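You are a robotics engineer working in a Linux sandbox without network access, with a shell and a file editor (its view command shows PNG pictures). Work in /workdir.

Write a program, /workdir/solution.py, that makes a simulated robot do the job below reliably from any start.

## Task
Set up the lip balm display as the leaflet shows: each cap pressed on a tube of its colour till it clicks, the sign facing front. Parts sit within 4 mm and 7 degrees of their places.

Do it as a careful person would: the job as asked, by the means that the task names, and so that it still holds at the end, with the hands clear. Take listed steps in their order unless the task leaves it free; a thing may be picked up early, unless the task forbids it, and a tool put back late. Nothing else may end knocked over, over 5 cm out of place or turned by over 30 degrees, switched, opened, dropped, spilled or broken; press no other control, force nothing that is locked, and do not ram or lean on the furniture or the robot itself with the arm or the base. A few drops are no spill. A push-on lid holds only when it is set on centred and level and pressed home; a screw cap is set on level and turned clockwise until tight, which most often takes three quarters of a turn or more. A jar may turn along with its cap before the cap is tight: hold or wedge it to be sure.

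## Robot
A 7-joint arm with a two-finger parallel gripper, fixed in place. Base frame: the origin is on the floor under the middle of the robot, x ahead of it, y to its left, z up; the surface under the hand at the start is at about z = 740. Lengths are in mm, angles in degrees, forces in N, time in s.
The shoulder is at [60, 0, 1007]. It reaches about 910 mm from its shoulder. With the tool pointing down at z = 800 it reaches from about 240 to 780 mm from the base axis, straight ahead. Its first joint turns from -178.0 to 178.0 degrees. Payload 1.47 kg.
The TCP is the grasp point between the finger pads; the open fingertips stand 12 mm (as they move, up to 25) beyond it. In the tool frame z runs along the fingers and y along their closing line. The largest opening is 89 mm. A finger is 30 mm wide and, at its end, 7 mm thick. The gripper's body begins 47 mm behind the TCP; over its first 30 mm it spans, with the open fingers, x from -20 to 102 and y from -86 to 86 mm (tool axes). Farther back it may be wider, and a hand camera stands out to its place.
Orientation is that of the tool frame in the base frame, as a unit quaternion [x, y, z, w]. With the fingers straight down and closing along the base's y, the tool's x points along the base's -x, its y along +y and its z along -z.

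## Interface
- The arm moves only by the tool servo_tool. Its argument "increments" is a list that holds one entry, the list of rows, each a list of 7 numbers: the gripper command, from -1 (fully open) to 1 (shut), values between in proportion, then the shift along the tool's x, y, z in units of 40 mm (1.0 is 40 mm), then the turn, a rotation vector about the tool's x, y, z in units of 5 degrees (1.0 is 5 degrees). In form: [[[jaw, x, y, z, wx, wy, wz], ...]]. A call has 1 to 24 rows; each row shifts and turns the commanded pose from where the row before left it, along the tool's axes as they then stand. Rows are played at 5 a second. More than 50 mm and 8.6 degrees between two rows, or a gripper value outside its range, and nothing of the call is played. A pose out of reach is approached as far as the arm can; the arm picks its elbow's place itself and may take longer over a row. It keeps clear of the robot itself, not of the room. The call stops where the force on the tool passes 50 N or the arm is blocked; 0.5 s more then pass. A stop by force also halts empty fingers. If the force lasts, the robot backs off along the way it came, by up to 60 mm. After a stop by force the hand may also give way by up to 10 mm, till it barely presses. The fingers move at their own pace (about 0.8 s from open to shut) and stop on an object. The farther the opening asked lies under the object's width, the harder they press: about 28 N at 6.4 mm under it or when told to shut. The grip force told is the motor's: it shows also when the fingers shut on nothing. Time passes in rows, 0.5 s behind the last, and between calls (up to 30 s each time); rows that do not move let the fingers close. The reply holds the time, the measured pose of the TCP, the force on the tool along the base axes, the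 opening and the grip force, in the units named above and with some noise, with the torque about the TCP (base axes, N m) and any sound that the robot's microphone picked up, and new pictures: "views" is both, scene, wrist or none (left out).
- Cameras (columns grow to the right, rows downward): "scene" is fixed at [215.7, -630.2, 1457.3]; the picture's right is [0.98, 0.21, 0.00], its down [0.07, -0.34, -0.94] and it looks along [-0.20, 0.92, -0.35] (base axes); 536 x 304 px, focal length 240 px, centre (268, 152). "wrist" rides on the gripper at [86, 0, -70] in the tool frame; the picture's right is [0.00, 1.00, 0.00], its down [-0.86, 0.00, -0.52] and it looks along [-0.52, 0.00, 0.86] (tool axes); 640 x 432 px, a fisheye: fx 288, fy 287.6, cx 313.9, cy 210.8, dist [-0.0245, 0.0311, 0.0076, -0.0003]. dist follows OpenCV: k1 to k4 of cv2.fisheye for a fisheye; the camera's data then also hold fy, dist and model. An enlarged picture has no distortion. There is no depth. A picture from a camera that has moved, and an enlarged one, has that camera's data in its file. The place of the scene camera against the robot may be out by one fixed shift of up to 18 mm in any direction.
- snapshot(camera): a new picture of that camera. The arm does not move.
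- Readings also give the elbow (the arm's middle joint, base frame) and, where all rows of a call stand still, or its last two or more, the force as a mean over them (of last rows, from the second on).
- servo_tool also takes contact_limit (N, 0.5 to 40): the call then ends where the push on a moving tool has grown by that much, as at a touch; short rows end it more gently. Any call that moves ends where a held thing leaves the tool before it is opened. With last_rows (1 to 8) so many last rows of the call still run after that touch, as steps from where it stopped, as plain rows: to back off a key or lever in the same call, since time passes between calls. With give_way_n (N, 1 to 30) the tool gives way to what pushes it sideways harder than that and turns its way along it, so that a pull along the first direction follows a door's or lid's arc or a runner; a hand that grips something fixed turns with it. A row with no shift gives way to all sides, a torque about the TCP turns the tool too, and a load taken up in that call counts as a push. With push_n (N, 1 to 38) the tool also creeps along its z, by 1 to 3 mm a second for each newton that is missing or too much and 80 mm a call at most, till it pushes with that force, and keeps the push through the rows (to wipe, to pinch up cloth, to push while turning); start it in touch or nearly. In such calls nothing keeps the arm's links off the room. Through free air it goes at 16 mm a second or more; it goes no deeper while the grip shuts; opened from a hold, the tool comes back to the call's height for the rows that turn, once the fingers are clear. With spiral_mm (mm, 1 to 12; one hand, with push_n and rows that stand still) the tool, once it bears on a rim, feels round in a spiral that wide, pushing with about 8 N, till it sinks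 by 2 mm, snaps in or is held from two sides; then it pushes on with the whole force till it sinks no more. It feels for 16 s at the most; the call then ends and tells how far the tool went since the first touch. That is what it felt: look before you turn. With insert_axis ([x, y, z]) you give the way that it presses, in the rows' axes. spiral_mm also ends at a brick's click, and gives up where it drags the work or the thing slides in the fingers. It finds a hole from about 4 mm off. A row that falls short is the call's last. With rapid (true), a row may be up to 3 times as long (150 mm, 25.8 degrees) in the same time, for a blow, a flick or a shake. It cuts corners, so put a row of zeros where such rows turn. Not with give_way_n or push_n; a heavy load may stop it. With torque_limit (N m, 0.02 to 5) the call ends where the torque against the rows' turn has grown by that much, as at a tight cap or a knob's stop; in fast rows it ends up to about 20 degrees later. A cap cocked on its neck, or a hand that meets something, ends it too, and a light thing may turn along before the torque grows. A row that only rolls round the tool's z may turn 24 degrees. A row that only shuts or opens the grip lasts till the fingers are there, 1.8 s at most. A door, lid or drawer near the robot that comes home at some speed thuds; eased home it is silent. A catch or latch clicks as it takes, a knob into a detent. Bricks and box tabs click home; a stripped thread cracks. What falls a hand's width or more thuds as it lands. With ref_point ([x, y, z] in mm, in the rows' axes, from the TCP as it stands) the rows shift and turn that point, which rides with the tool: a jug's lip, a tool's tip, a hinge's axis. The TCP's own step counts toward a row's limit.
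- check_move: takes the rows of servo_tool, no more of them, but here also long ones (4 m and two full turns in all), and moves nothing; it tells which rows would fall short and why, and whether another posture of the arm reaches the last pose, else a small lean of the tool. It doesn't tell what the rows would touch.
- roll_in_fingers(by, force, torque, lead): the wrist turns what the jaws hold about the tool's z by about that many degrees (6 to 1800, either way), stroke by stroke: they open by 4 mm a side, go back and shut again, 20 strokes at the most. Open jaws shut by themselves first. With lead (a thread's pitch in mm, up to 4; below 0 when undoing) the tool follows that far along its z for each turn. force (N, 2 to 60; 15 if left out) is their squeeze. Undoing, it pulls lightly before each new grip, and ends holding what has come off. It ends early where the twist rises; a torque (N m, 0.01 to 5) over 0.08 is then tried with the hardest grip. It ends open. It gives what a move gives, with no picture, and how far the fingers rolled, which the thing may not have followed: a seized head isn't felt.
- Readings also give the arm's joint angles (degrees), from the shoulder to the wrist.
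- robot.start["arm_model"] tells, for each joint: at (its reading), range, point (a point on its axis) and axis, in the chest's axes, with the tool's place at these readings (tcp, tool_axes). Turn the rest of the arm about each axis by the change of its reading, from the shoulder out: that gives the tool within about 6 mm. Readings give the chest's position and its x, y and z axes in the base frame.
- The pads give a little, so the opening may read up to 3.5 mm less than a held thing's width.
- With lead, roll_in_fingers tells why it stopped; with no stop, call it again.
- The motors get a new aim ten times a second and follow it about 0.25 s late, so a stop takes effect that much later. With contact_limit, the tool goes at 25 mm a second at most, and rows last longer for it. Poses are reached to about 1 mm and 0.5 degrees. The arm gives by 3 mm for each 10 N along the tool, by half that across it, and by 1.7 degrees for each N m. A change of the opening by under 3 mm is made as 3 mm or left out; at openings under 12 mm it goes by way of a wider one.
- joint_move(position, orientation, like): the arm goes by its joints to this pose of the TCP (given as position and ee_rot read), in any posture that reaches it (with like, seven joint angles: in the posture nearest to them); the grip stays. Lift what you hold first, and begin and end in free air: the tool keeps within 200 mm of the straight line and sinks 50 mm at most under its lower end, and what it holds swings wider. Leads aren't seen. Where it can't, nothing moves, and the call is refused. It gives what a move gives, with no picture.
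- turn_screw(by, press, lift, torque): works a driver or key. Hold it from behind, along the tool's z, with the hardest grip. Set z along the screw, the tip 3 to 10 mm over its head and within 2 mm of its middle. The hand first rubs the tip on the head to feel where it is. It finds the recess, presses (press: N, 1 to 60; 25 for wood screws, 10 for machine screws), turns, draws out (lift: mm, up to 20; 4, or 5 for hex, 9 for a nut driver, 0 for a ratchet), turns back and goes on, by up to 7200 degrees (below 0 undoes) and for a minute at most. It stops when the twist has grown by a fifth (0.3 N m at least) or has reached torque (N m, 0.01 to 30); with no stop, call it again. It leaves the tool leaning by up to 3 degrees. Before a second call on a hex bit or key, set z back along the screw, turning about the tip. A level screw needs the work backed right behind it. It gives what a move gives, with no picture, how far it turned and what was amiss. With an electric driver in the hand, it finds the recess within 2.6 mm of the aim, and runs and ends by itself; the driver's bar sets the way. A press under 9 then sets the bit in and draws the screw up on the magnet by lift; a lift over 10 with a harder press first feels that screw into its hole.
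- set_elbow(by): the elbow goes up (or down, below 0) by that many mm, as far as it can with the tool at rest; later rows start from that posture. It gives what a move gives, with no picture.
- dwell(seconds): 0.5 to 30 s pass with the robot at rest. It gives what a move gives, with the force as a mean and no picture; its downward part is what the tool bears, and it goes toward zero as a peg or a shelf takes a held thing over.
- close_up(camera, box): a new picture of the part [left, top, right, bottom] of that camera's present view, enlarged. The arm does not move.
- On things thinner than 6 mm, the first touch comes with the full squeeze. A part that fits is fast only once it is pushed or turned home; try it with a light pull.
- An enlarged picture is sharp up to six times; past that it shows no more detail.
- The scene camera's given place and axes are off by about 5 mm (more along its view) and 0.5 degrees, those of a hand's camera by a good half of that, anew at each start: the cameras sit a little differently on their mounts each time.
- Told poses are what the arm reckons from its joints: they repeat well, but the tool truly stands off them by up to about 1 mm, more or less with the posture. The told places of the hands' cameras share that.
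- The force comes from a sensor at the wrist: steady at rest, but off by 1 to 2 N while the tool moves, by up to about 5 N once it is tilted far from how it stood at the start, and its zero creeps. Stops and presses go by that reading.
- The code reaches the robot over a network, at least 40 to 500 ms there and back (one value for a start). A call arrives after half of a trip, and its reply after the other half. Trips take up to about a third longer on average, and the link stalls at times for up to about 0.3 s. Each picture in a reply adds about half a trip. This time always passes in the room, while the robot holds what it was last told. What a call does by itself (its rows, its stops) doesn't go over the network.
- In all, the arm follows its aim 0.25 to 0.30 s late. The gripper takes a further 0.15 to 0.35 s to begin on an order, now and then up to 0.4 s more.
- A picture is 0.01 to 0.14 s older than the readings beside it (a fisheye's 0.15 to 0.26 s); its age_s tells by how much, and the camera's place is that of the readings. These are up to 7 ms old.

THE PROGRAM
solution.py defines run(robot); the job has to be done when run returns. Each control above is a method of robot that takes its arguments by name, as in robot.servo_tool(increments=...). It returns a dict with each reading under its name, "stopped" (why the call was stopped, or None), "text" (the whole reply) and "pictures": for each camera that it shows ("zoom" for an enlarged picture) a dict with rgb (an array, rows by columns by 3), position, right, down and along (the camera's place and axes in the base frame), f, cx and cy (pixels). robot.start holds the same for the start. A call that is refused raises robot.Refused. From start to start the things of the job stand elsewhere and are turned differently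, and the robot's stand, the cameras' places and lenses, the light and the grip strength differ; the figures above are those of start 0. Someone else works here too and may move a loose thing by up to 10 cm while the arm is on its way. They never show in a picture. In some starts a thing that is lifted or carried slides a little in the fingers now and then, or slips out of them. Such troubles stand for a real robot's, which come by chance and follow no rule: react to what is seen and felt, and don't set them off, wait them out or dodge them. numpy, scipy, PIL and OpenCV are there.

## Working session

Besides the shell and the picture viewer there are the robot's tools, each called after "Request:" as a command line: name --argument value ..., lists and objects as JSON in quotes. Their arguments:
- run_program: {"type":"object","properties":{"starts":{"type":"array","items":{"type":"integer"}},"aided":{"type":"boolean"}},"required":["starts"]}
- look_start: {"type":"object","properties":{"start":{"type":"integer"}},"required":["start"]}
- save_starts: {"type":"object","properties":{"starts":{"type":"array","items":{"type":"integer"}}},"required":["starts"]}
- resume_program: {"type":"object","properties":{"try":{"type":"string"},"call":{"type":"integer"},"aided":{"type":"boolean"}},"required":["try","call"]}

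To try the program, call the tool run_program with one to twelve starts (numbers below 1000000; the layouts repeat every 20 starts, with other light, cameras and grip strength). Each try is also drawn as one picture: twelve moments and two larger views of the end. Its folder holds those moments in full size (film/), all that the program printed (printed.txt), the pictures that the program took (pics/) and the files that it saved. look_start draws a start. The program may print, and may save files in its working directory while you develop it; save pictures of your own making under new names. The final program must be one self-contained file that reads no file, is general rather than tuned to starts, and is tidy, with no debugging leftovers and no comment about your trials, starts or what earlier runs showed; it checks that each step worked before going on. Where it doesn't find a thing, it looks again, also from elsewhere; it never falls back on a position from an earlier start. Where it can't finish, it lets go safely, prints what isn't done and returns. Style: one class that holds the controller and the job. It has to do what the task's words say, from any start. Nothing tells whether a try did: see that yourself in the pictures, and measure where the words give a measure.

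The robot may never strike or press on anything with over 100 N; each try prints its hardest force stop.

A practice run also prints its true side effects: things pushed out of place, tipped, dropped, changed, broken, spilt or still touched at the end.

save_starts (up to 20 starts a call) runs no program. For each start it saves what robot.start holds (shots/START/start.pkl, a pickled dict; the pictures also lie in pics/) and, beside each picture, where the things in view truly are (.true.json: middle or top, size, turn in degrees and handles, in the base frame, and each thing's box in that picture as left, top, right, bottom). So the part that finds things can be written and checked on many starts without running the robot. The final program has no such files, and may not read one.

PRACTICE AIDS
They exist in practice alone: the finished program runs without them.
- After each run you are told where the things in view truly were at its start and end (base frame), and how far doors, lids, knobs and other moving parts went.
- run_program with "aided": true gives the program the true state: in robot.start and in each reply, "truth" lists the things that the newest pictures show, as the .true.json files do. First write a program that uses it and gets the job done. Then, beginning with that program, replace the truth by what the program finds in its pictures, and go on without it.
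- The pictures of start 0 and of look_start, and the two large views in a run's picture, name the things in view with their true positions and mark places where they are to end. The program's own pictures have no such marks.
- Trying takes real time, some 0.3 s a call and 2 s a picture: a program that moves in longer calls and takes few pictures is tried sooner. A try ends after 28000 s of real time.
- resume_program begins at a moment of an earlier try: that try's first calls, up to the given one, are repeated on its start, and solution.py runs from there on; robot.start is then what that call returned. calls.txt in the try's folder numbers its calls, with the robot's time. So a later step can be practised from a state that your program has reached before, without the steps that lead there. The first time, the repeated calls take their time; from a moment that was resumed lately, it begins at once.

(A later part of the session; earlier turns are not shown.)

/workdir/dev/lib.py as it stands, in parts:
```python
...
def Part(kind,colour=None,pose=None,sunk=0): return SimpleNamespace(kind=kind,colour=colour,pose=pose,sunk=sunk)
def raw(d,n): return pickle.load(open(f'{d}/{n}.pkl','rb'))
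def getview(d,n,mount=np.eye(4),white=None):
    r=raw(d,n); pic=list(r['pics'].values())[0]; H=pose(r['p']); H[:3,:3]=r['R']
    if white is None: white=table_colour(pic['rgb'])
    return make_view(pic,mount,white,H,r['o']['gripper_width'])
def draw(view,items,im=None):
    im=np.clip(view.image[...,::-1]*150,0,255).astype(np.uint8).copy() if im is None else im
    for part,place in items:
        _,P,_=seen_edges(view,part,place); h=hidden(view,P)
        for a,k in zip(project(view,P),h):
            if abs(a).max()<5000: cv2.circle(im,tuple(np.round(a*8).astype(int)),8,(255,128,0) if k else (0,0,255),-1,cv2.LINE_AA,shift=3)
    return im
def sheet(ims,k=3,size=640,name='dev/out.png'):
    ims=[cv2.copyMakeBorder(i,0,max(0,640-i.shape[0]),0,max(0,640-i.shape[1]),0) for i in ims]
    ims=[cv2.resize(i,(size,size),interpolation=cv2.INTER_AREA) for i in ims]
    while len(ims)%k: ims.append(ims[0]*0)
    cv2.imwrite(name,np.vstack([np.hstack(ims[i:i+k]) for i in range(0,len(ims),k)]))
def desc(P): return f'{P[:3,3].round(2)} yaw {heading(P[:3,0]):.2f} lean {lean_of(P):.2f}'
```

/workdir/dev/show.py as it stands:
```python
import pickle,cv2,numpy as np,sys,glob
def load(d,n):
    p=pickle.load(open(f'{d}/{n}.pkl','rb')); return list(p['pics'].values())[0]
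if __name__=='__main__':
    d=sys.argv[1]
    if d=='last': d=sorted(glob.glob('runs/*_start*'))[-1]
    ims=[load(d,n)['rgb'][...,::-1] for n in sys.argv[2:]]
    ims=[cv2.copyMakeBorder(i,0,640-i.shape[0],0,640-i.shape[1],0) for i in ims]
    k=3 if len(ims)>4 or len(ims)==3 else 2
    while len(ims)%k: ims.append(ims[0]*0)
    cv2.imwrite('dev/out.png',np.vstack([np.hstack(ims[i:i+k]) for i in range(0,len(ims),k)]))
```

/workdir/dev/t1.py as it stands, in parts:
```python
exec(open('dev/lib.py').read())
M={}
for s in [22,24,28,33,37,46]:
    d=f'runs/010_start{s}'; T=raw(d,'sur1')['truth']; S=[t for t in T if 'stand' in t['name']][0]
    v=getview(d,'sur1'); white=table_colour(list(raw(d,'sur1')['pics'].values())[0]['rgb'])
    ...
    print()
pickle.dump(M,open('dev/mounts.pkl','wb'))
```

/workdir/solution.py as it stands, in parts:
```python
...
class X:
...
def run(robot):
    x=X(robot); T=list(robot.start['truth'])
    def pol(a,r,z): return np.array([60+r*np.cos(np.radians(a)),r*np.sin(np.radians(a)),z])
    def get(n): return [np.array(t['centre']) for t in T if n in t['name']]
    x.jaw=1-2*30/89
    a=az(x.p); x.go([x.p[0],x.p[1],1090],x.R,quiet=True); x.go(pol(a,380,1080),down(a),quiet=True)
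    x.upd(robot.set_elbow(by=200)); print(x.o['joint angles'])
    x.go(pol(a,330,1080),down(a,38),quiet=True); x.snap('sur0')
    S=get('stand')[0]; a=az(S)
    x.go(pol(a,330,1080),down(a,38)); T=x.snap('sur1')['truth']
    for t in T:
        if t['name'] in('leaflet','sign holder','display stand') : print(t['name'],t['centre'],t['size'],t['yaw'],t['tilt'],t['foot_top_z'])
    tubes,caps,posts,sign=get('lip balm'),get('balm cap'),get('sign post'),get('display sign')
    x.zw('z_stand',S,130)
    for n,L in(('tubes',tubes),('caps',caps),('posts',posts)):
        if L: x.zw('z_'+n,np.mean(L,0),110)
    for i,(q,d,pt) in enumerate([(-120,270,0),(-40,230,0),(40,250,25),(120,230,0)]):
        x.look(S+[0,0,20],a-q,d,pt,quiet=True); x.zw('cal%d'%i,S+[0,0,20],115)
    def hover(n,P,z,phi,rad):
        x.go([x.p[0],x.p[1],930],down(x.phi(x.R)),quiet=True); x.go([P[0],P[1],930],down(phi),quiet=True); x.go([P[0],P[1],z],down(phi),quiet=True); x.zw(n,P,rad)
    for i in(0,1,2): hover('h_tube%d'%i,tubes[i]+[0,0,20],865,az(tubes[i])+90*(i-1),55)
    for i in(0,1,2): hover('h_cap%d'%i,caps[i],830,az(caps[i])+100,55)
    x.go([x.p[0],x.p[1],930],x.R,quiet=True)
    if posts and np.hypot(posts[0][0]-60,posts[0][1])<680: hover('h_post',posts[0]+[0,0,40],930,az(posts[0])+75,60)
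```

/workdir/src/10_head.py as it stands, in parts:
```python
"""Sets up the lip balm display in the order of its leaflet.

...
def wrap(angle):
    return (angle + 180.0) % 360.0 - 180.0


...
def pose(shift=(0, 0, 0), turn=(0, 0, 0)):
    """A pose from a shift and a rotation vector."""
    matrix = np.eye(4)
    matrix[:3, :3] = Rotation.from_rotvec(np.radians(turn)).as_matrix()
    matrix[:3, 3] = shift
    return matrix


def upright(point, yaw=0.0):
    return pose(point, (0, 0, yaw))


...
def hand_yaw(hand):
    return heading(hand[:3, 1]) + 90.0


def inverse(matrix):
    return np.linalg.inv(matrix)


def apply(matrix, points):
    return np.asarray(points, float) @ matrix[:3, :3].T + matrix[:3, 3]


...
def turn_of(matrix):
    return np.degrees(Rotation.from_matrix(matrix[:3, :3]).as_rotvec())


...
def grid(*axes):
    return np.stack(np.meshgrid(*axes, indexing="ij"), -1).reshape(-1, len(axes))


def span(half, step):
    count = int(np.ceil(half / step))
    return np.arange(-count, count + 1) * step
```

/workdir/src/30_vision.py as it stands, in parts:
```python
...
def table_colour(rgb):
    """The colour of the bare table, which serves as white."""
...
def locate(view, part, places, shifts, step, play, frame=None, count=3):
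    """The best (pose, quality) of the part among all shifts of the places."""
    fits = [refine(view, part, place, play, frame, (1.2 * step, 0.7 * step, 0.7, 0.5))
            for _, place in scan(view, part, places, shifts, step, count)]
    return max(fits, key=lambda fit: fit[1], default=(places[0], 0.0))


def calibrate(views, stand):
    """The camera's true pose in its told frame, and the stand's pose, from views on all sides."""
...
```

View /workdir/dev/out.png

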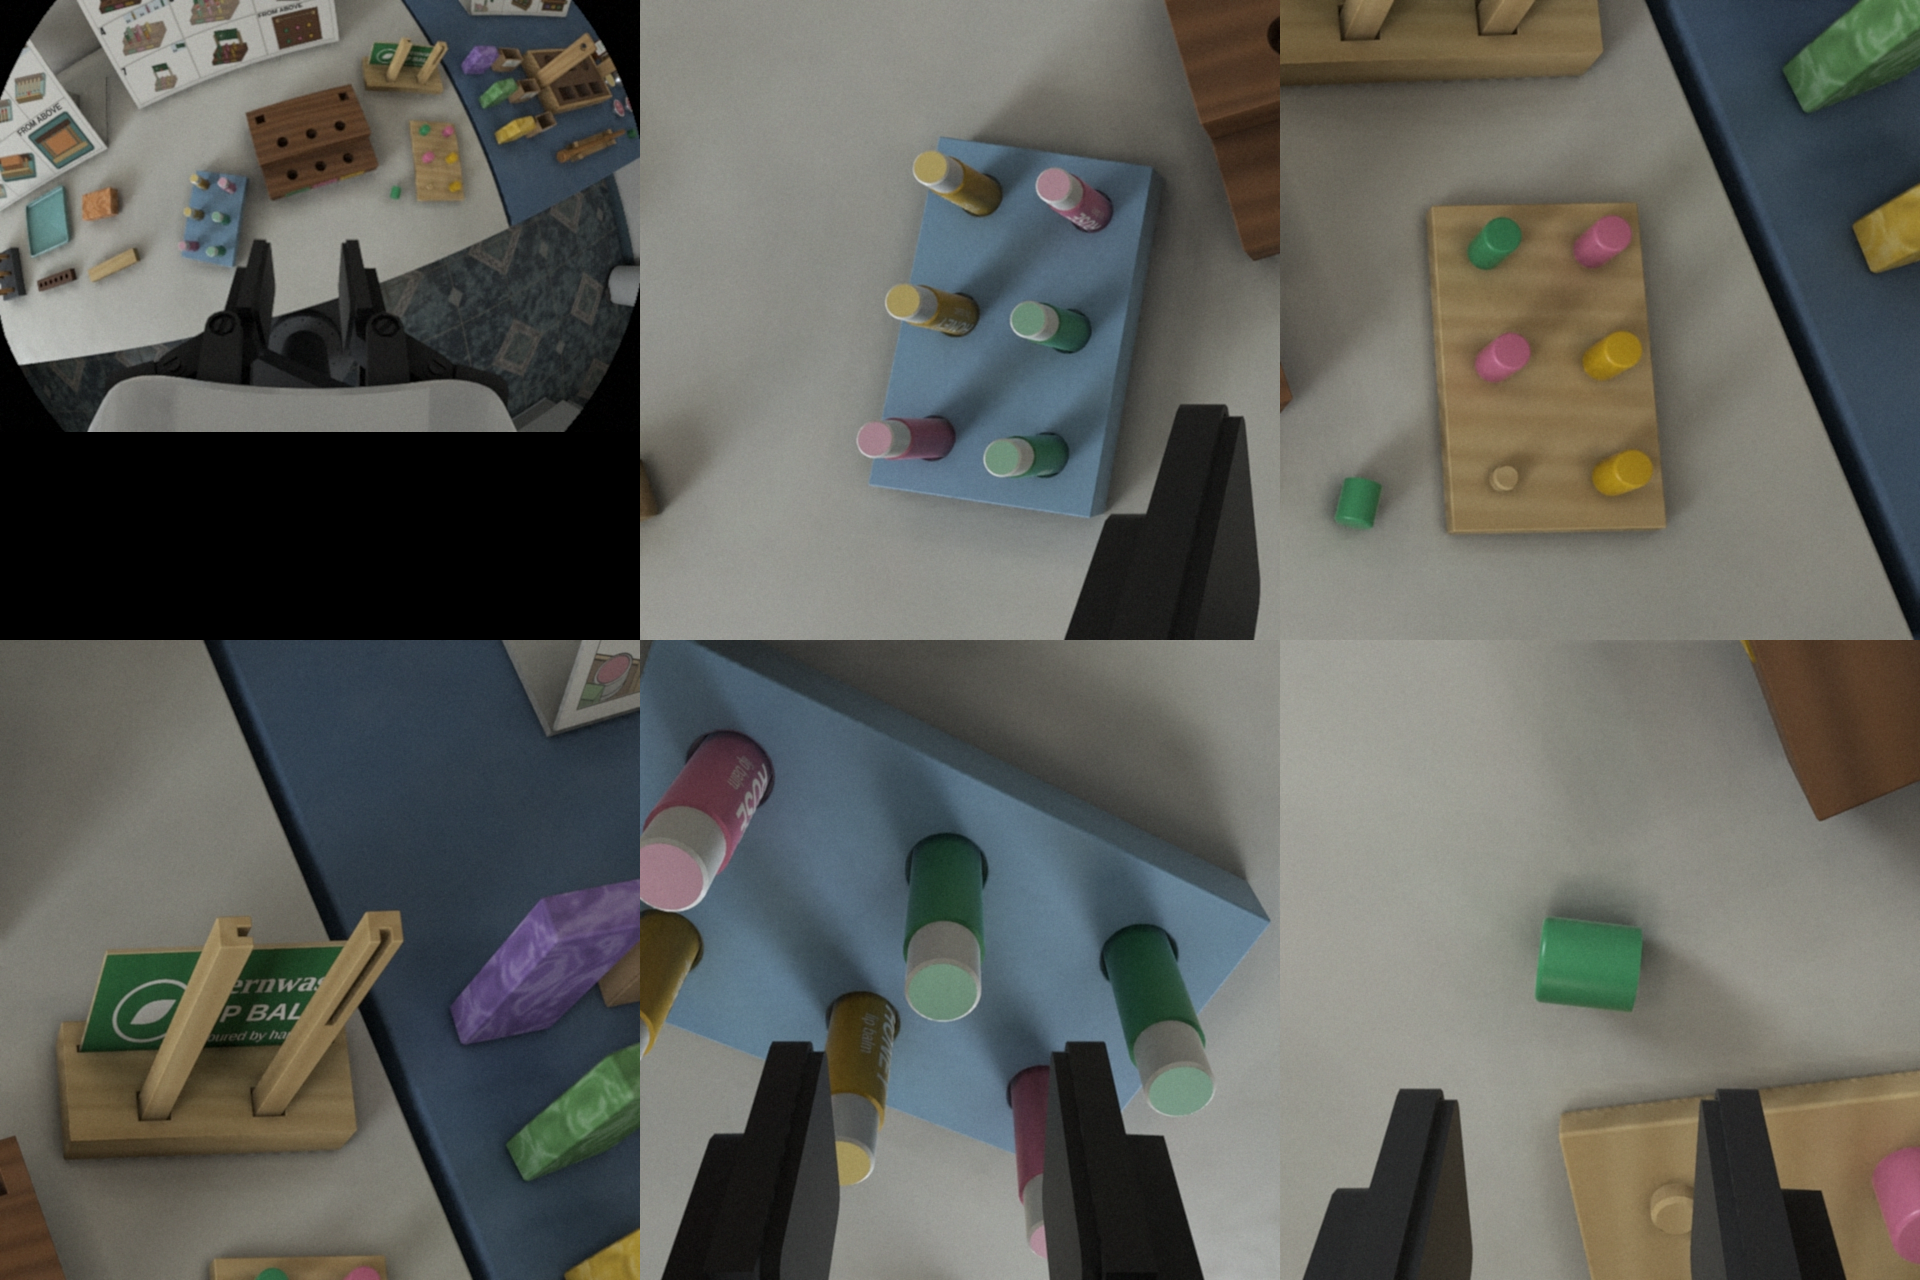

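```bash
cd /workdir && cat > dev/t2.py <<'EOF'
exec(open('dev/lib.py').read())
M=pickle.load(open('dev/mounts.pkl','rb'))
ims=[]
for s in [22,24,28,33,37,46]:
    d=f'runs/010_start{s}'; T=raw(d,'sur1')['truth']; m,white=M[s]
    tubes=[t for t in T if 'lip balm' in t['name']]
    for i in range(3):
        r=raw(d,'h_tube%d'%i); v=getview(d,'h_tube%d'%i,m,white)
        t=min(tubes,key=lambda t:np.hypot(*(np.array(t['centre'][:2])-r['p'][:2])))
        part=Part('tube',t['name'].split()[0],sunk=20)
        t0=time.time()
        P,q=locate(v,part,[upright((*t['centre'][:2],745))],grid(span(20,1.5),span(20,1.5),[0]),1.5,(3,3,.01,1.5,1.5,.01))
        top=apply(P,(0,0,55))
        print(s,i,part.colour,(top[:2]-t['centre'][:2]).round(2),desc(P),round(q,2),round(time.time()-t0,2))
        if i==1: ims.append(draw(v,[(part,P)]))
sheet(ims)
EOF
python dev/t2.py
```

```text
22 0 mint [ 0.98 -0.88] [349.49 296.08 745.  ] yaw 0.00 lean 0.53 0.95 0.14
22 1 rose [0.94 0.11] [286.84 324.45 745.  ] yaw 0.00 lean 0.37 0.98 0.13
22 2 honey [-0.44 -1.28] [380.35 356.   745.  ] yaw 0.00 lean 0.37 0.85 0.15
24 0 mint [-0.7  0.3] [354.09 424.88 745.  ] yaw 0.00 lean 0.93 0.81 0.17
24 1 rose [ 0.46 -0.41] [286.79 415.25 745.  ] yaw -0.00 lean 0.77 0.78 0.16
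24 2 honey [1.72 0.19] [349.96 494.12 745.  ] yaw 0.01 lean 1.25 0.77 0.17
28 0 mint [-0.99 -0.09] [306.68 389.57 745.  ] yaw 0.00 lean 0.78 0.88 0.16
28 1 rose [-0.91 -0.31] [246.26 358.02 745.  ] yaw -0.00 lean 0.38 0.84 0.17
28 2 honey [-0.69  0.48] [278.15 452.6  745.  ] yaw 0.00 lean 0.21 0.84 0.16
33 0 mint [ 0.42 -0.09] [538.62  85.11 745.  ] yaw 0.00 lean 0.87 0.95 0.16
33 1 rose [ 0.41 -1.25] [475.16 107.83 745.  ] yaw -0.00 lean 0.78 0.79 0.16
33 2 honey [ 1.79 -0.55] [566.66 148.01 745.  ] yaw 0.00 lean 0.60 0.81 0.16
37 0 mint [-1.67  1.5 ] [541.95 101.67 745.  ] yaw 0.00 lean 1.08 0.86 0.16
37 1 rose [-0.95  0.2 ] [500.92 155.62 745.  ] yaw -0.00 lean 1.01 0.8 0.15
37 2 honey [0.19 1.88] [598.92 140.48 745.  ] yaw 0.00 lean 0.69 0.8 0.15
46 0 mint [1.34 0.55] [367.41  86.86 745.  ] yaw 0.00 lean 0.71 0.81 0.16
46 1 rose [0.05 0.63] [311.61 126.93 745.  ] yaw -0.00 lean 0.67 0.81 0.15
46 2 honey [0.34 1.01] [410.18 140.77 745.  ] yaw 0.00 lean 0.81 0.81 0.16
```

View /workdir/dev/out.png

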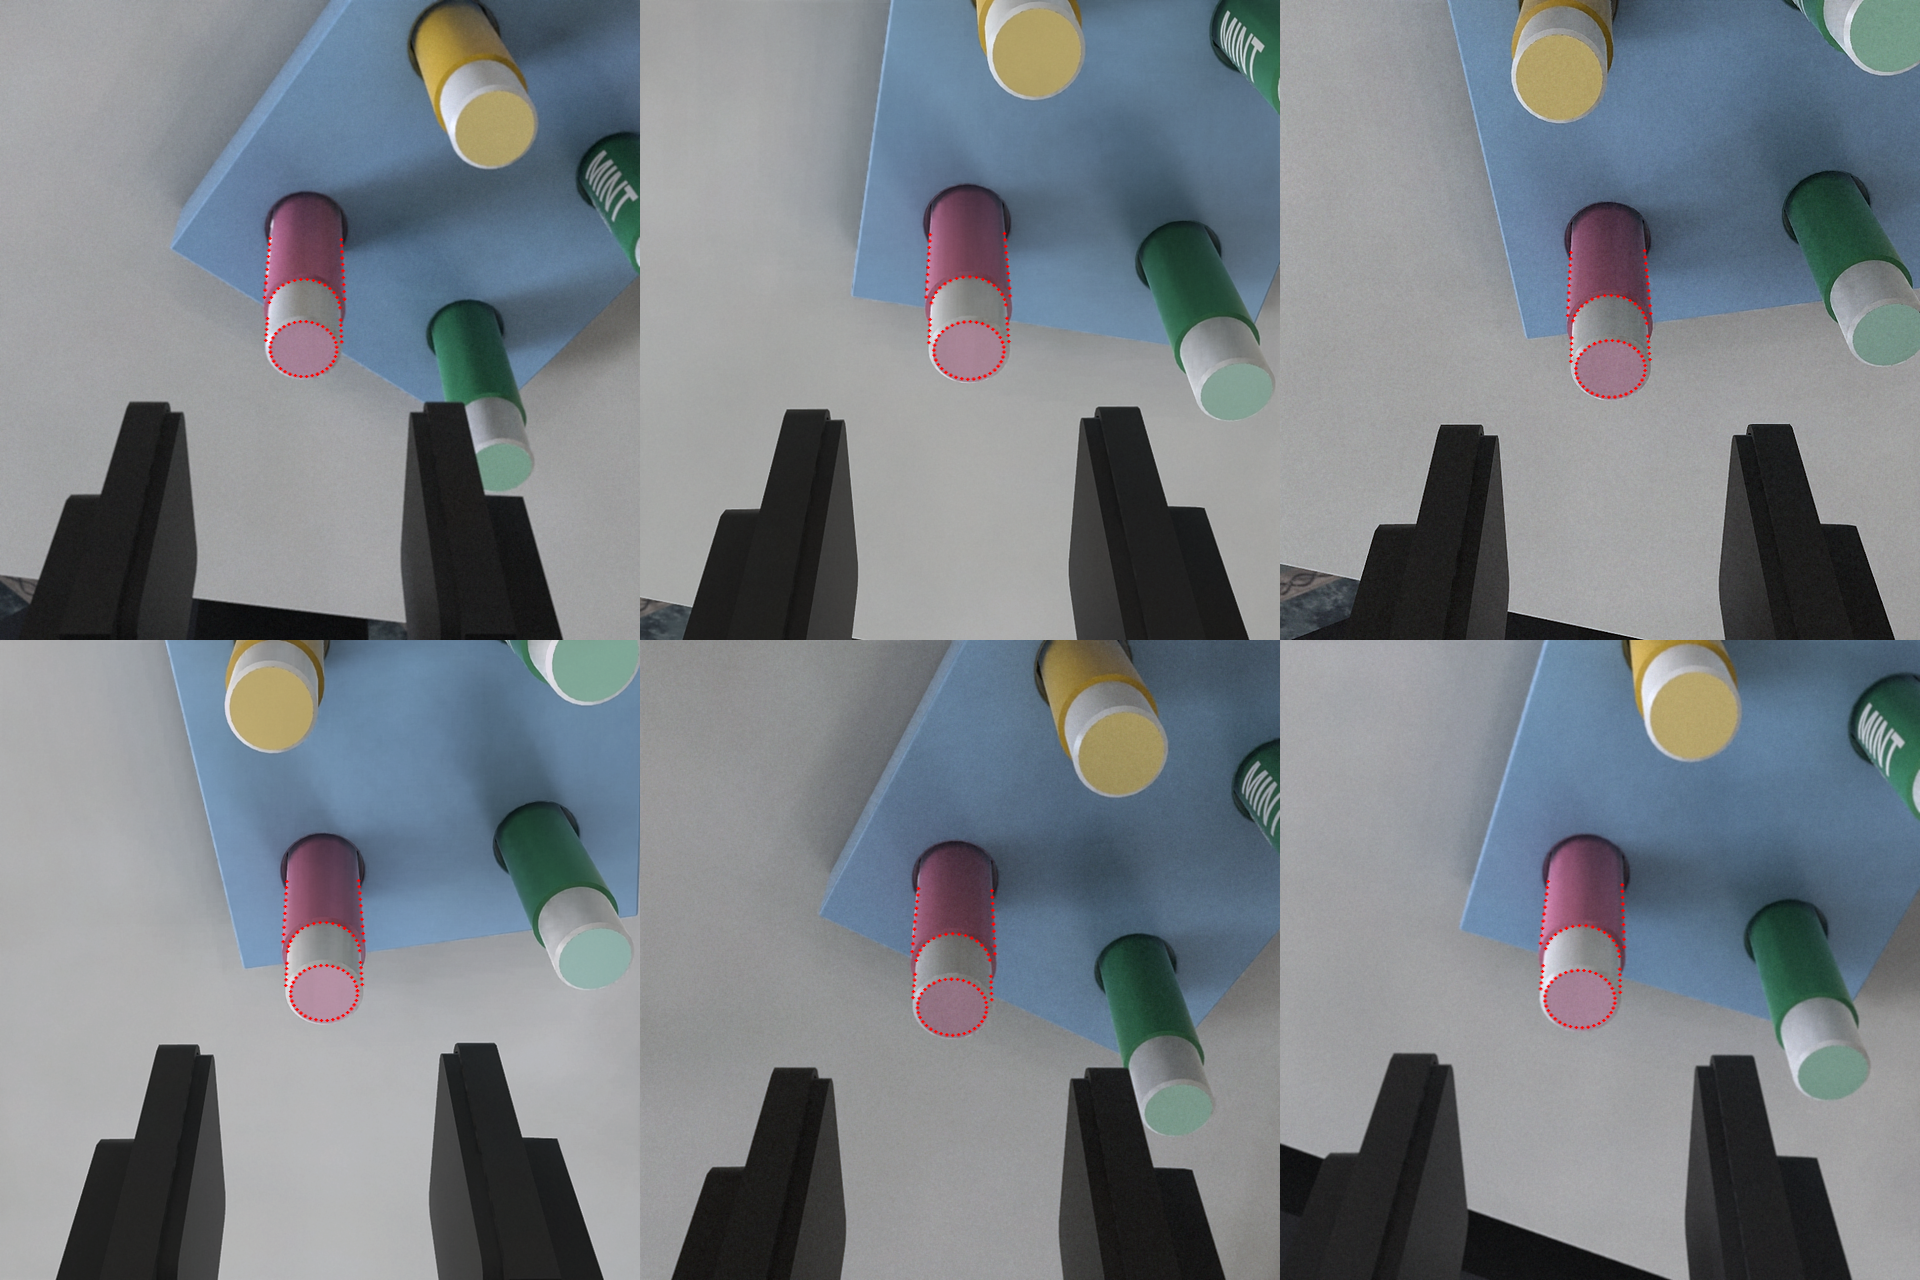

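```bash
cd /workdir && ls runs/008_start0 runs/009_start0 && cat > dev/t3.py <<'EOF'
exec(open('dev/lib.py').read())
d='runs/006_start0'
white=table_colour(list(raw(d,'cal0')['pics'].values())[0]['rgb'])
st=Part('stand',pose=upright((365,326.2,740),-143.25))
V=[getview(d,'cal%d'%i,white=white) for i in range(6)]
m,P=calibrate(V,st); print(m[:3,3],turn_of(m),desc(P))
M=pickle.load(open('dev/mounts.pkl','rb')); M[0]=(m,white); pickle.dump(M,open('dev/mounts.pkl','wb'))
ims=[]
def inhand(d,n,kind,colour,z,yaw=0):
    v=getview(d,n,m,white); part=Part(kind,colour)
    H=v.hand
    nominal=upright((H[0,3],H[1,3],H[2,3]-z),hand_yaw(H)+yaw)
    fr=H@pose((0,0,12))
    t0=time.time()
    P,q=locate(v,part,[fr@pose(turn=(0,a,0))@inverse(fr)@nominal for a in span(9,3)],grid(span(6,1),[0],span(6,1))@H[:3,:3].T,1,(3,.5,3,.7,4,.7),fr)
    rel=inverse(H)@P
    print(n,rel[:3,3],turn_of(inverse(nominal)@P),round(q,2),round(time.time()-t0,2))
    ims.append(draw(v,[(part,P)]))
for n in ('tube_held','tube_over'): inhand('runs/008_start0',n,'tube','mint',60)
for n in ('cap_held','cap_over'): inhand('runs/008_start0',n,'cap','mint',30.5)
for n in ('post_held0','post_over0','post_held1'): inhand('runs/009_start0',n,'post',None,121,90)
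for n in ('sign_held','sign_over'): inhand('runs/009_start0',n,'sign',None,72,0)
sheet(ims)
EOF
python dev/t3.py
```

```text
runs/008_start0:
calls.txt
cap_held.pkl
cap_hover.pkl
cap_on.pkl
cap_on2.pkl
cap_over.pkl
film
film.png
pics
post_held0.pkl
post_hover0.pkl
post_in.pkl
post_over.pkl
printed.txt
solution.py
t.pkl
tube_held.pkl
tube_hover.pkl
tube_in.pkl
tube_over.pkl

runs/009_start0:
calls.txt
cap_on2.pkl
film
film.png
pics
post_held0.pkl
post_held1.pkl
post_hover0.pkl
post_hover1.pkl
post_in0.pkl
post_in1.pkl
post_over0.pkl
post_over1.pkl
printed.txt
sign_held.pkl
sign_heldw.pkl
sign_hover.pkl
sign_in.pkl
sign_over.pkl
sign_overw.pkl
solution.py
t.pkl
[-1.62  1.   -4.54] [-0.21  0.12  0.31] [365.08 326.59 740.  ] yaw -143.37 lean 0.00
tube_held [ 1.12  0.97 56.17] [-0.77  1.98 -0.01] 0.75 0.21
tube_over [ 2.59 -0.05 62.89] [-0.35 -7.05  0.02] 0.86 0.19
cap_held [-4.39 -1.21 33.86] [ 0.52 -3.28 -0.2 ] 1.0 0.18
cap_over [-4.94  0.3  32.44] [0.07 0.91 0.03] 1.0 0.19
post_held0 [ -1.76   0.7  126.77] [ 2.6   0.59 -0.  ] 1.0 0.24
post_over0 [ -2.95   0.41 126.34] [ 2.66  0.01 -0.02] 0.97 0.19
post_held1 [ -2.56  -1.51 126.37] [ 2.59 -0.26  0.23] 0.94 0.16
sign_held [-0.08 -1.4  75.63] [ 0.01 -0.94  0.27] 0.97 0.1
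sign_over [ 2.03 -0.55 77.2 ] [-0.1  -2.41 -0.13] 0.94 0.12
```

View /workdir/dev/out.png

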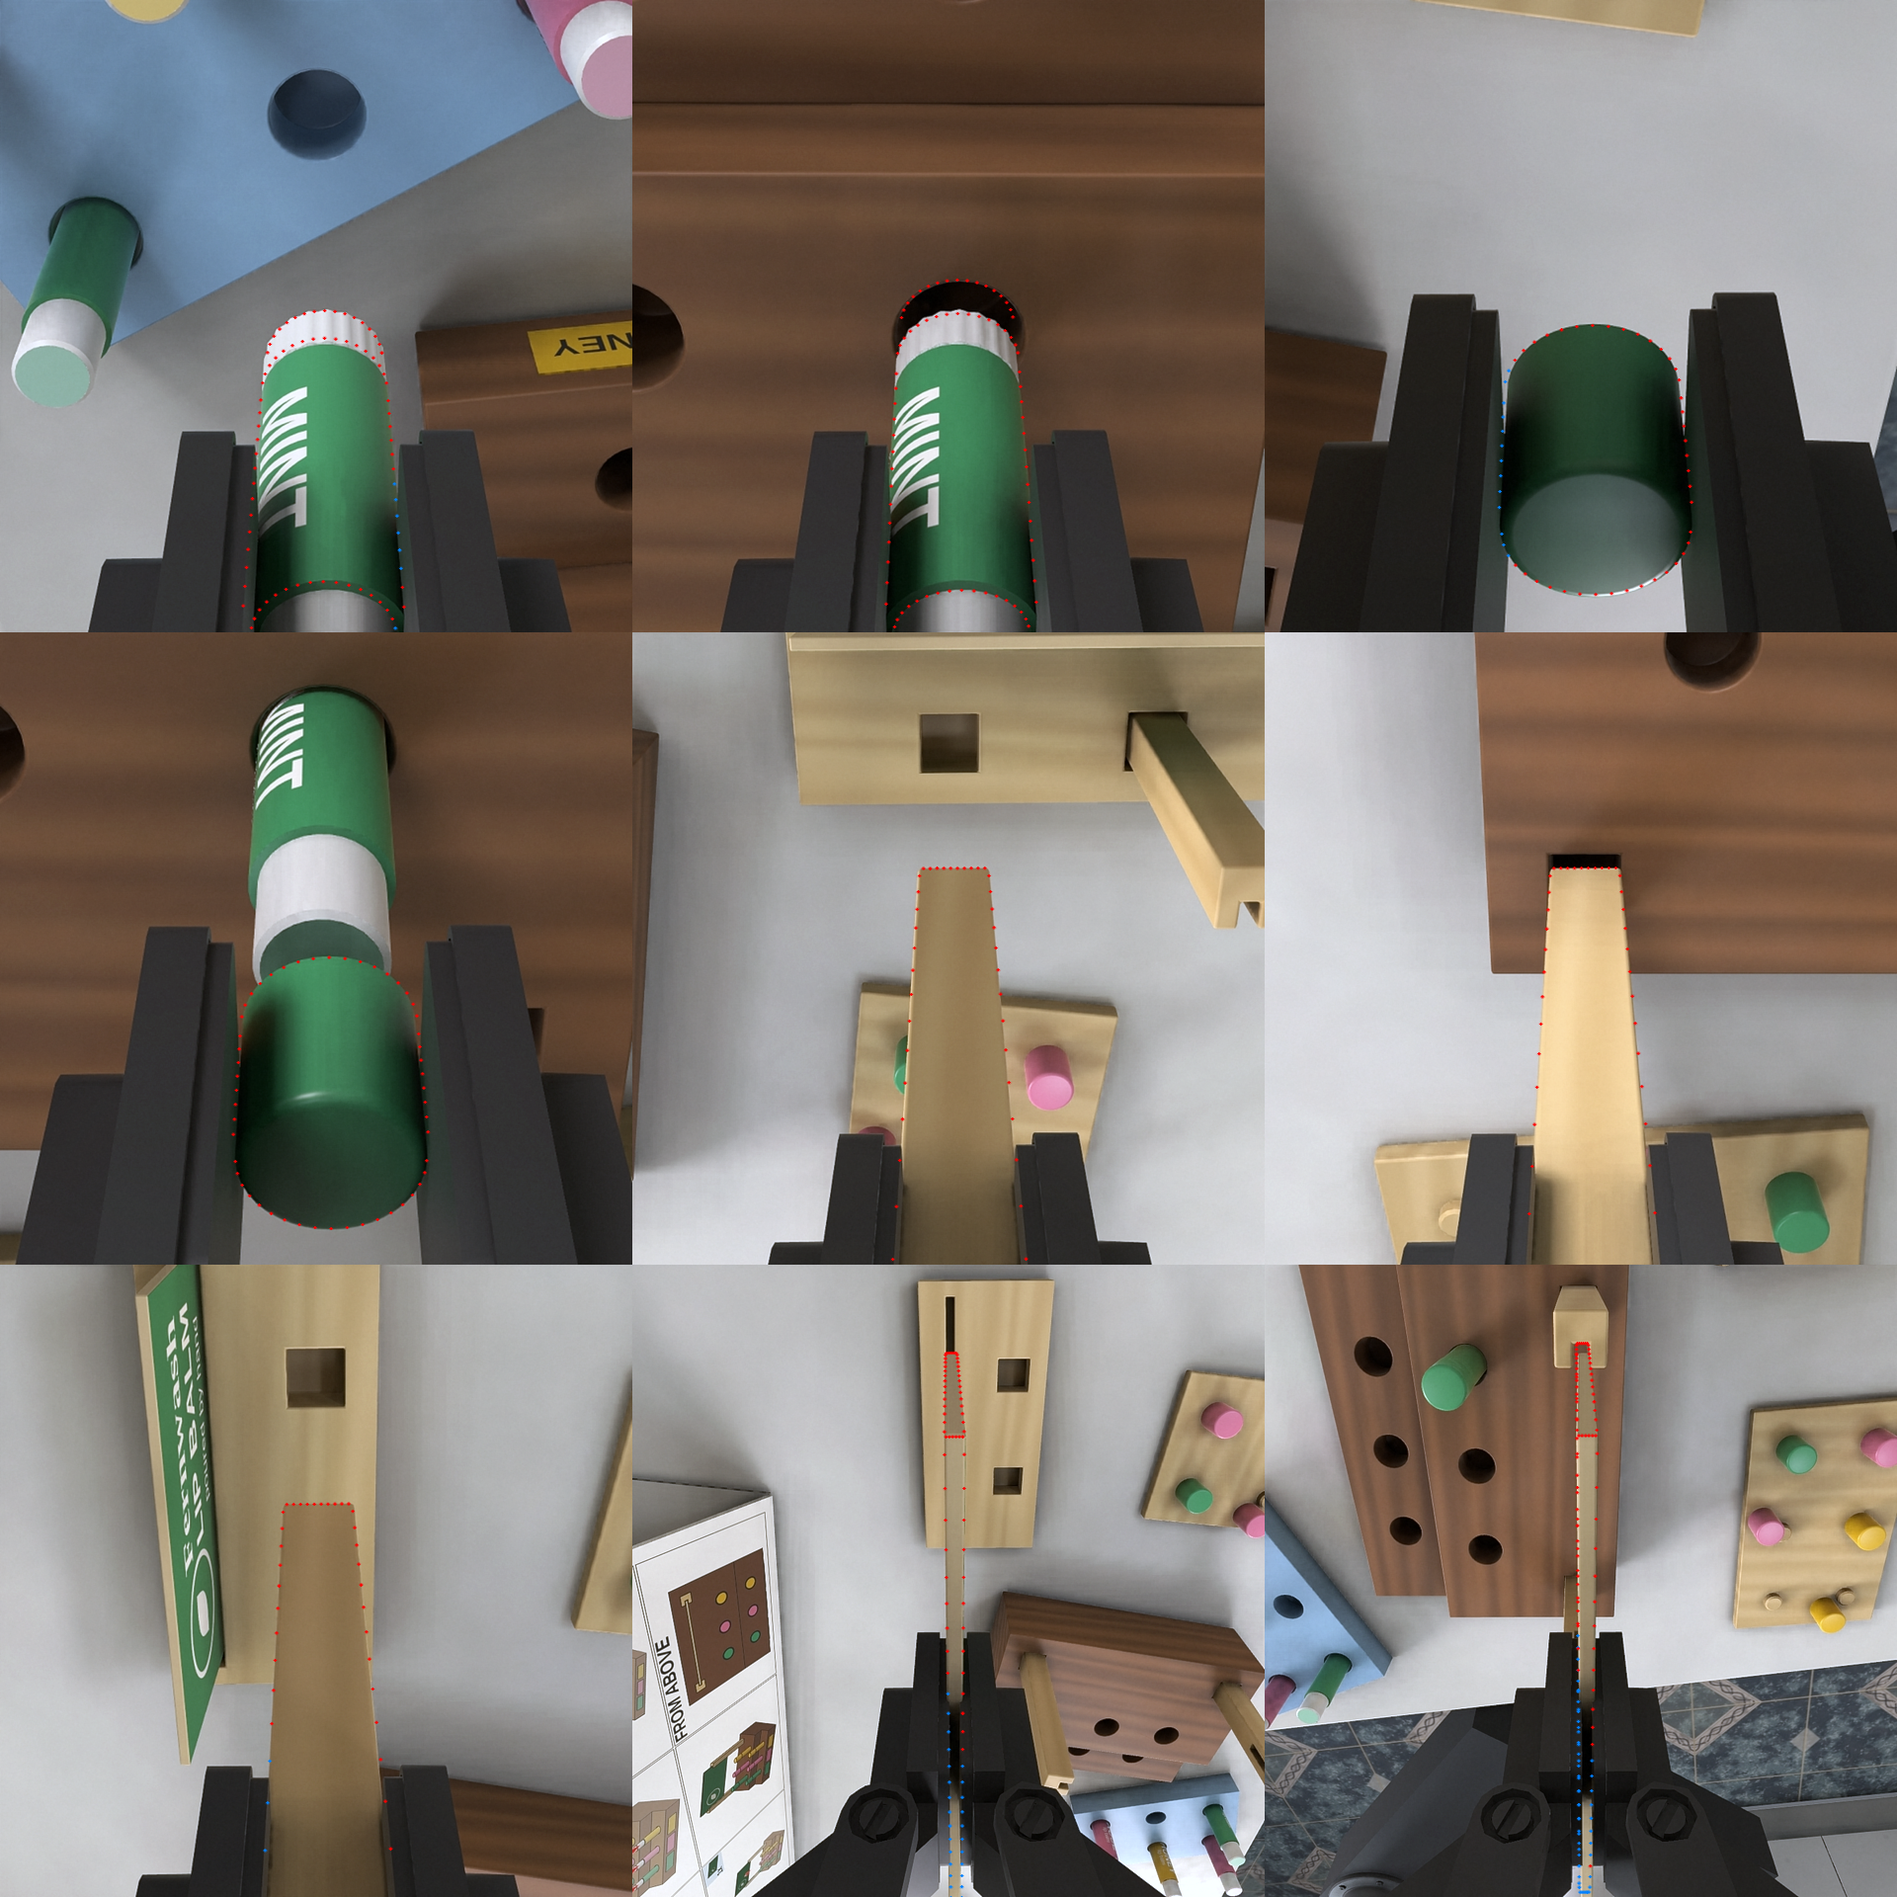

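```bash
cd /workdir && python - <<'EOF'
exec(open('dev/lib.py').read())
import json
S=pickle.load(open('shots/0/start.pkl','rb'))
print(S['arm_model']); print(S['text'][:900])
for s in range(20):
    T={}
    for f in glob.glob(f'shots/{s}/**/*.true.json',recursive=True):
        j=json.load(open(f)); j=j if isinstance(j,list) else j.get('things',j)
        for t in j: T[(t['name'],tuple(t['centre']))]=t
    T=list(T.values())
    st=[t for t in T if t['name']=='display stand']
    def az(p): return np.degrees(np.arctan2(p[1],p[0]-60))
    def rr(p): return np.hypot(p[0]-60,p[1])
    out=f'{s:2d} q7 {pickle.load(open(f"shots/{s}/start.pkl","rb"))["joint angles"][6]:.0f} '
    for n in ('display stand','leaflet','display sign'):
        for t in T:
            if t['name']==n: out+=f"| {n[-5:]} r{rr(t['centre']):.0f} az{az(t['centre']):.0f} yaw-az {wrap(t['yaw']-az(t['centre'])):.0f} "+(f"{t['size']} " if n=='leaflet' else '')
    tu=[rr(t['centre']) for t in T if 'lip balm' in t['name']]; ca=[rr(t['centre']) for t in T if 'cap' in t['name']]
    print(out,'tubes',[int(min(tu)),int(max(tu))] if tu else '', 'caps',[int(min(ca)),int(max(ca))] if ca else '')
EOF
```

```text
{'at': [46.97, 2.34, 0.34, 99.93, 0.02, 77.72, -132.66], 'range': [[-175.0, 175.0], [-116.0, 118.0], [-175.0, 175.0], [-3.0, 181.0], [-175.0, 175.0], [-95.0, 178.0], [-175.0, 175.0]], 'point': [[60.0, 0.0, 0.0], [60.0, 0.0, 0.0], [68.2, 8.7, 292.8], [103.7, 47.3, 290.6], [341.8, 305.4, 293.6], [341.8, 305.4, 293.6], [393.3, 361.3, 196.6]], 'axis': [[0.0, 0.0, 1.0], [-0.731, 0.6824, 0.0], [0.0279, 0.0298, 0.9992], [-0.735, 0.6781, 0.0002], [0.6625, 0.7183, -0.2125], [-0.735, 0.6781, 0.0005], [-0.0003, 0.0005, -1.0]], 'slides': [False, False, False, False, False, False, False], 'tcp': [393.3, 361.4, 46.8],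 'tool_axes': [[-1.0, 0.0006, 0.0003], [0.0006, 1.0, 0.0005], [-0.0003, 0.0005, -1.0]]}
time_s: 0.0
position: [393.2, 361.4, 1053.9]
ee_rot: [0.0, 1.0, 0.0, 0.0]
wrist_force: [0.0, 0.0, 0.0]
moment: [0.0, 0.0, 0.0]
gripper_width: 88.9
grip_force: 0.0
joint angles: [47.0, 2.3, 0.3, 99.9, 0.0, 77.7, -132.7]
elbow: [103.9, 47.0, 1297.9]
chest position: [0.1, 0.0, 1006.9]
chest axes: [[1.0, 0.0, 0.0], [0.0, 1.0, 0.0], [0.0, 0.0, 1.0]]
 0 q7 -133 | stand r446 az47 yaw-az 170 |  sign r596 az27 yaw-az -69  tubes [347, 454] caps [347, 456]
 1 q7 107 | stand r466 az-23 yaw-az 89 |  sign r638 az-39 yaw-az -37  tubes [418, 528] caps [441, 552]
 2 q7 -139 | stand r516 az27 yaw-az -73 |  sign r706 az13 yaw-az -73  tubes [370, 480] caps [457, 598]
 3 q7 -89 | stand r598 az45 yaw-az -73 |  sign r732 az27 yaw-az -86  tubes [492, 593] caps [450, 559]
 4 q7 -149 | stand r478 az33 yaw-az 19 |  sign r688 az18 yaw-az -74  tubes [466, 571] caps [435, 537]
 5 q7 -137 | stand r503 az35 yaw-az 29 |  sign r712 az21 yaw-az -65  tubes [498, 607] caps [455, 565]
 6 q7 -137 | stand r308 az-17 yaw-az -160 |  sign r551 az-33 yaw-az -54  tubes [269, 376] caps [317, 427]
 7 q7 -146 | stand r445 az-32 yaw-az 40 |  sign r631 az-44 yaw-az -43  tubes [212, 315] caps [400, 500]
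 8 q7 136 | stand r434 az34 yaw-az -142 |  sign r642 az19 yaw-az -65  tubes [403, 510] caps [424, 533]
 9 q7 158 | stand r498 az28 yaw-az 32 |  sign r686 az12 yaw-az -59  tubes [405, 515] caps [449, 557]
10 q7 -141 | stand r386 az40 yaw-az 41 |  sign r675 az22 yaw-az -66  tubes [474, 578] caps [446, 545]
11 q7 -140 | stand r457 az-22 yaw-az 126 |  sign r671 az-37 yaw-az -54  tubes [256, 358] caps [448, 513]
12 q7 -116 | stand r440 az39 yaw-az 148 |  sign r672 az30 yaw-az -80  tubes [480, 589] caps [432, 541]
13 q7 126 | stand r442 az-13 yaw-az 180 |  sign r575 az-31 yaw-az -50  tubes [427, 534] caps [364, 470]
14 q7 -147 | stand r480 az34 yaw-az 148 |  sign r653 az15 yaw-az -70  tubes [341, 450] caps [431, 524]
15 q7 -150 | stand r397 az38 yaw-az 91 |  sign r620 az31 yaw-az -77  tubes [447, 546] caps [461, 555]
16 q7 -125 | stand r443 az24 yaw-az -67 |  sign r729 az17 yaw-az -68  tubes [504, 614] caps [514, 616]
17 q7 142 | stand r387 az-13 yaw-az 121 |  sign r603 az-32 yaw-az -66  tubes [446, 556] caps [352, 460]
18 q7 -150 | stand r470 az27 yaw-az 48 |  sign r737 az18 yaw-az -62  tubes [547, 654] caps [534, 644]
19 q7 -140 | stand r483 az64 yaw-az -151 |  sign r717 az57 yaw-az -50  tubes [475, 582] caps [482, 600]
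```

```bash
cd /workdir && for s in 22 24 28 33 37 46; do grep -h -E "^(leaflet|display stand|sign holder)" runs/010_start$s/printed.txt; echo; done; python - <<'EOF'
exec(open('dev/lib.py').read())
for n in ('cal0','cal1','cal2','cal3','h_cap0','h_post'):
    o=raw('runs/010_start24',n)['o']; print(o['joint angles'],[v for k,v in o.items() if 'allow' in k], list(o.keys()) if n=='cal0' else '')
print(sorted({t['name'] for s in (22,24,28,33,37,46) for n in('sur0','sur1') for t in raw(f'runs/010_start{s}',n)['truth']}))
EOF
python dev/show.py runs/010_start46 sur1 z_stand z_tubes z_caps z_posts h_post
```

```text
display stand [520.0, 234.0, 766.0] [176.0, 140.0, 52.0] -46.0 0 [740.0, 792.0]

display stand [459.0, 263.0, 766.0] [176.0, 140.0, 52.0] 52.0 0 [740.0, 792.0]

display stand [420.0, 242.0, 766.0] [176.0, 140.0, 52.0] -108.0 0 [740.0, 792.0]

display stand [491.0, -98.0, 766.0] [176.0, 140.0, 52.0] 167.0 0 [740.0, 792.0]

display stand [438.0, -84.0, 766.0] [176.0, 140.0, 52.0] 108.0 0 [740.0, 792.0]

display stand [354.0, -92.0, 766.0] [176.0, 140.0, 52.0] -177.0 0 [740.0, 792.0]

[60.0, -1.9, -20.5, 122.4, -0.5, 59.4, -114.0] [[280.0, -60.0]] ['stopped', 'text', 'time_s', 'position', 'ee_rot', 'wrist_force', 'moment', 'gripper_width', 'grip_force', 'joint angles', 'elbow', "joints allow a turn about the tool's z of", 'chest position', 'chest axes', 'truth']
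[61.0, 10.6, -26.5, 114.4, 5.4, 56.1, -41.1] [[250.0, -130.0]] 
[54.8, -9.4, -13.8, 138.3, -34.5, 37.9, 72.5] [[100.0, -250.0]] 
[47.0, 2.6, -17.2, 123.3, 0.7, 54.7, 116.0] [[60.0, -290.0]] 
[21.8, 6.3, -14.3, 134.6, 2.1, 39.2, -101.8] [[280.0, -70.0]] 
[28.8, 38.2, -14.8, 70.3, 9.5, 72.9, -80.1] [[270.0, -100.0]] 
['balm cap', 'cap board', 'display sign', 'display stand', 'honey lip balm', 'mint lip balm', 'rose lip balm', 'sign post']
```

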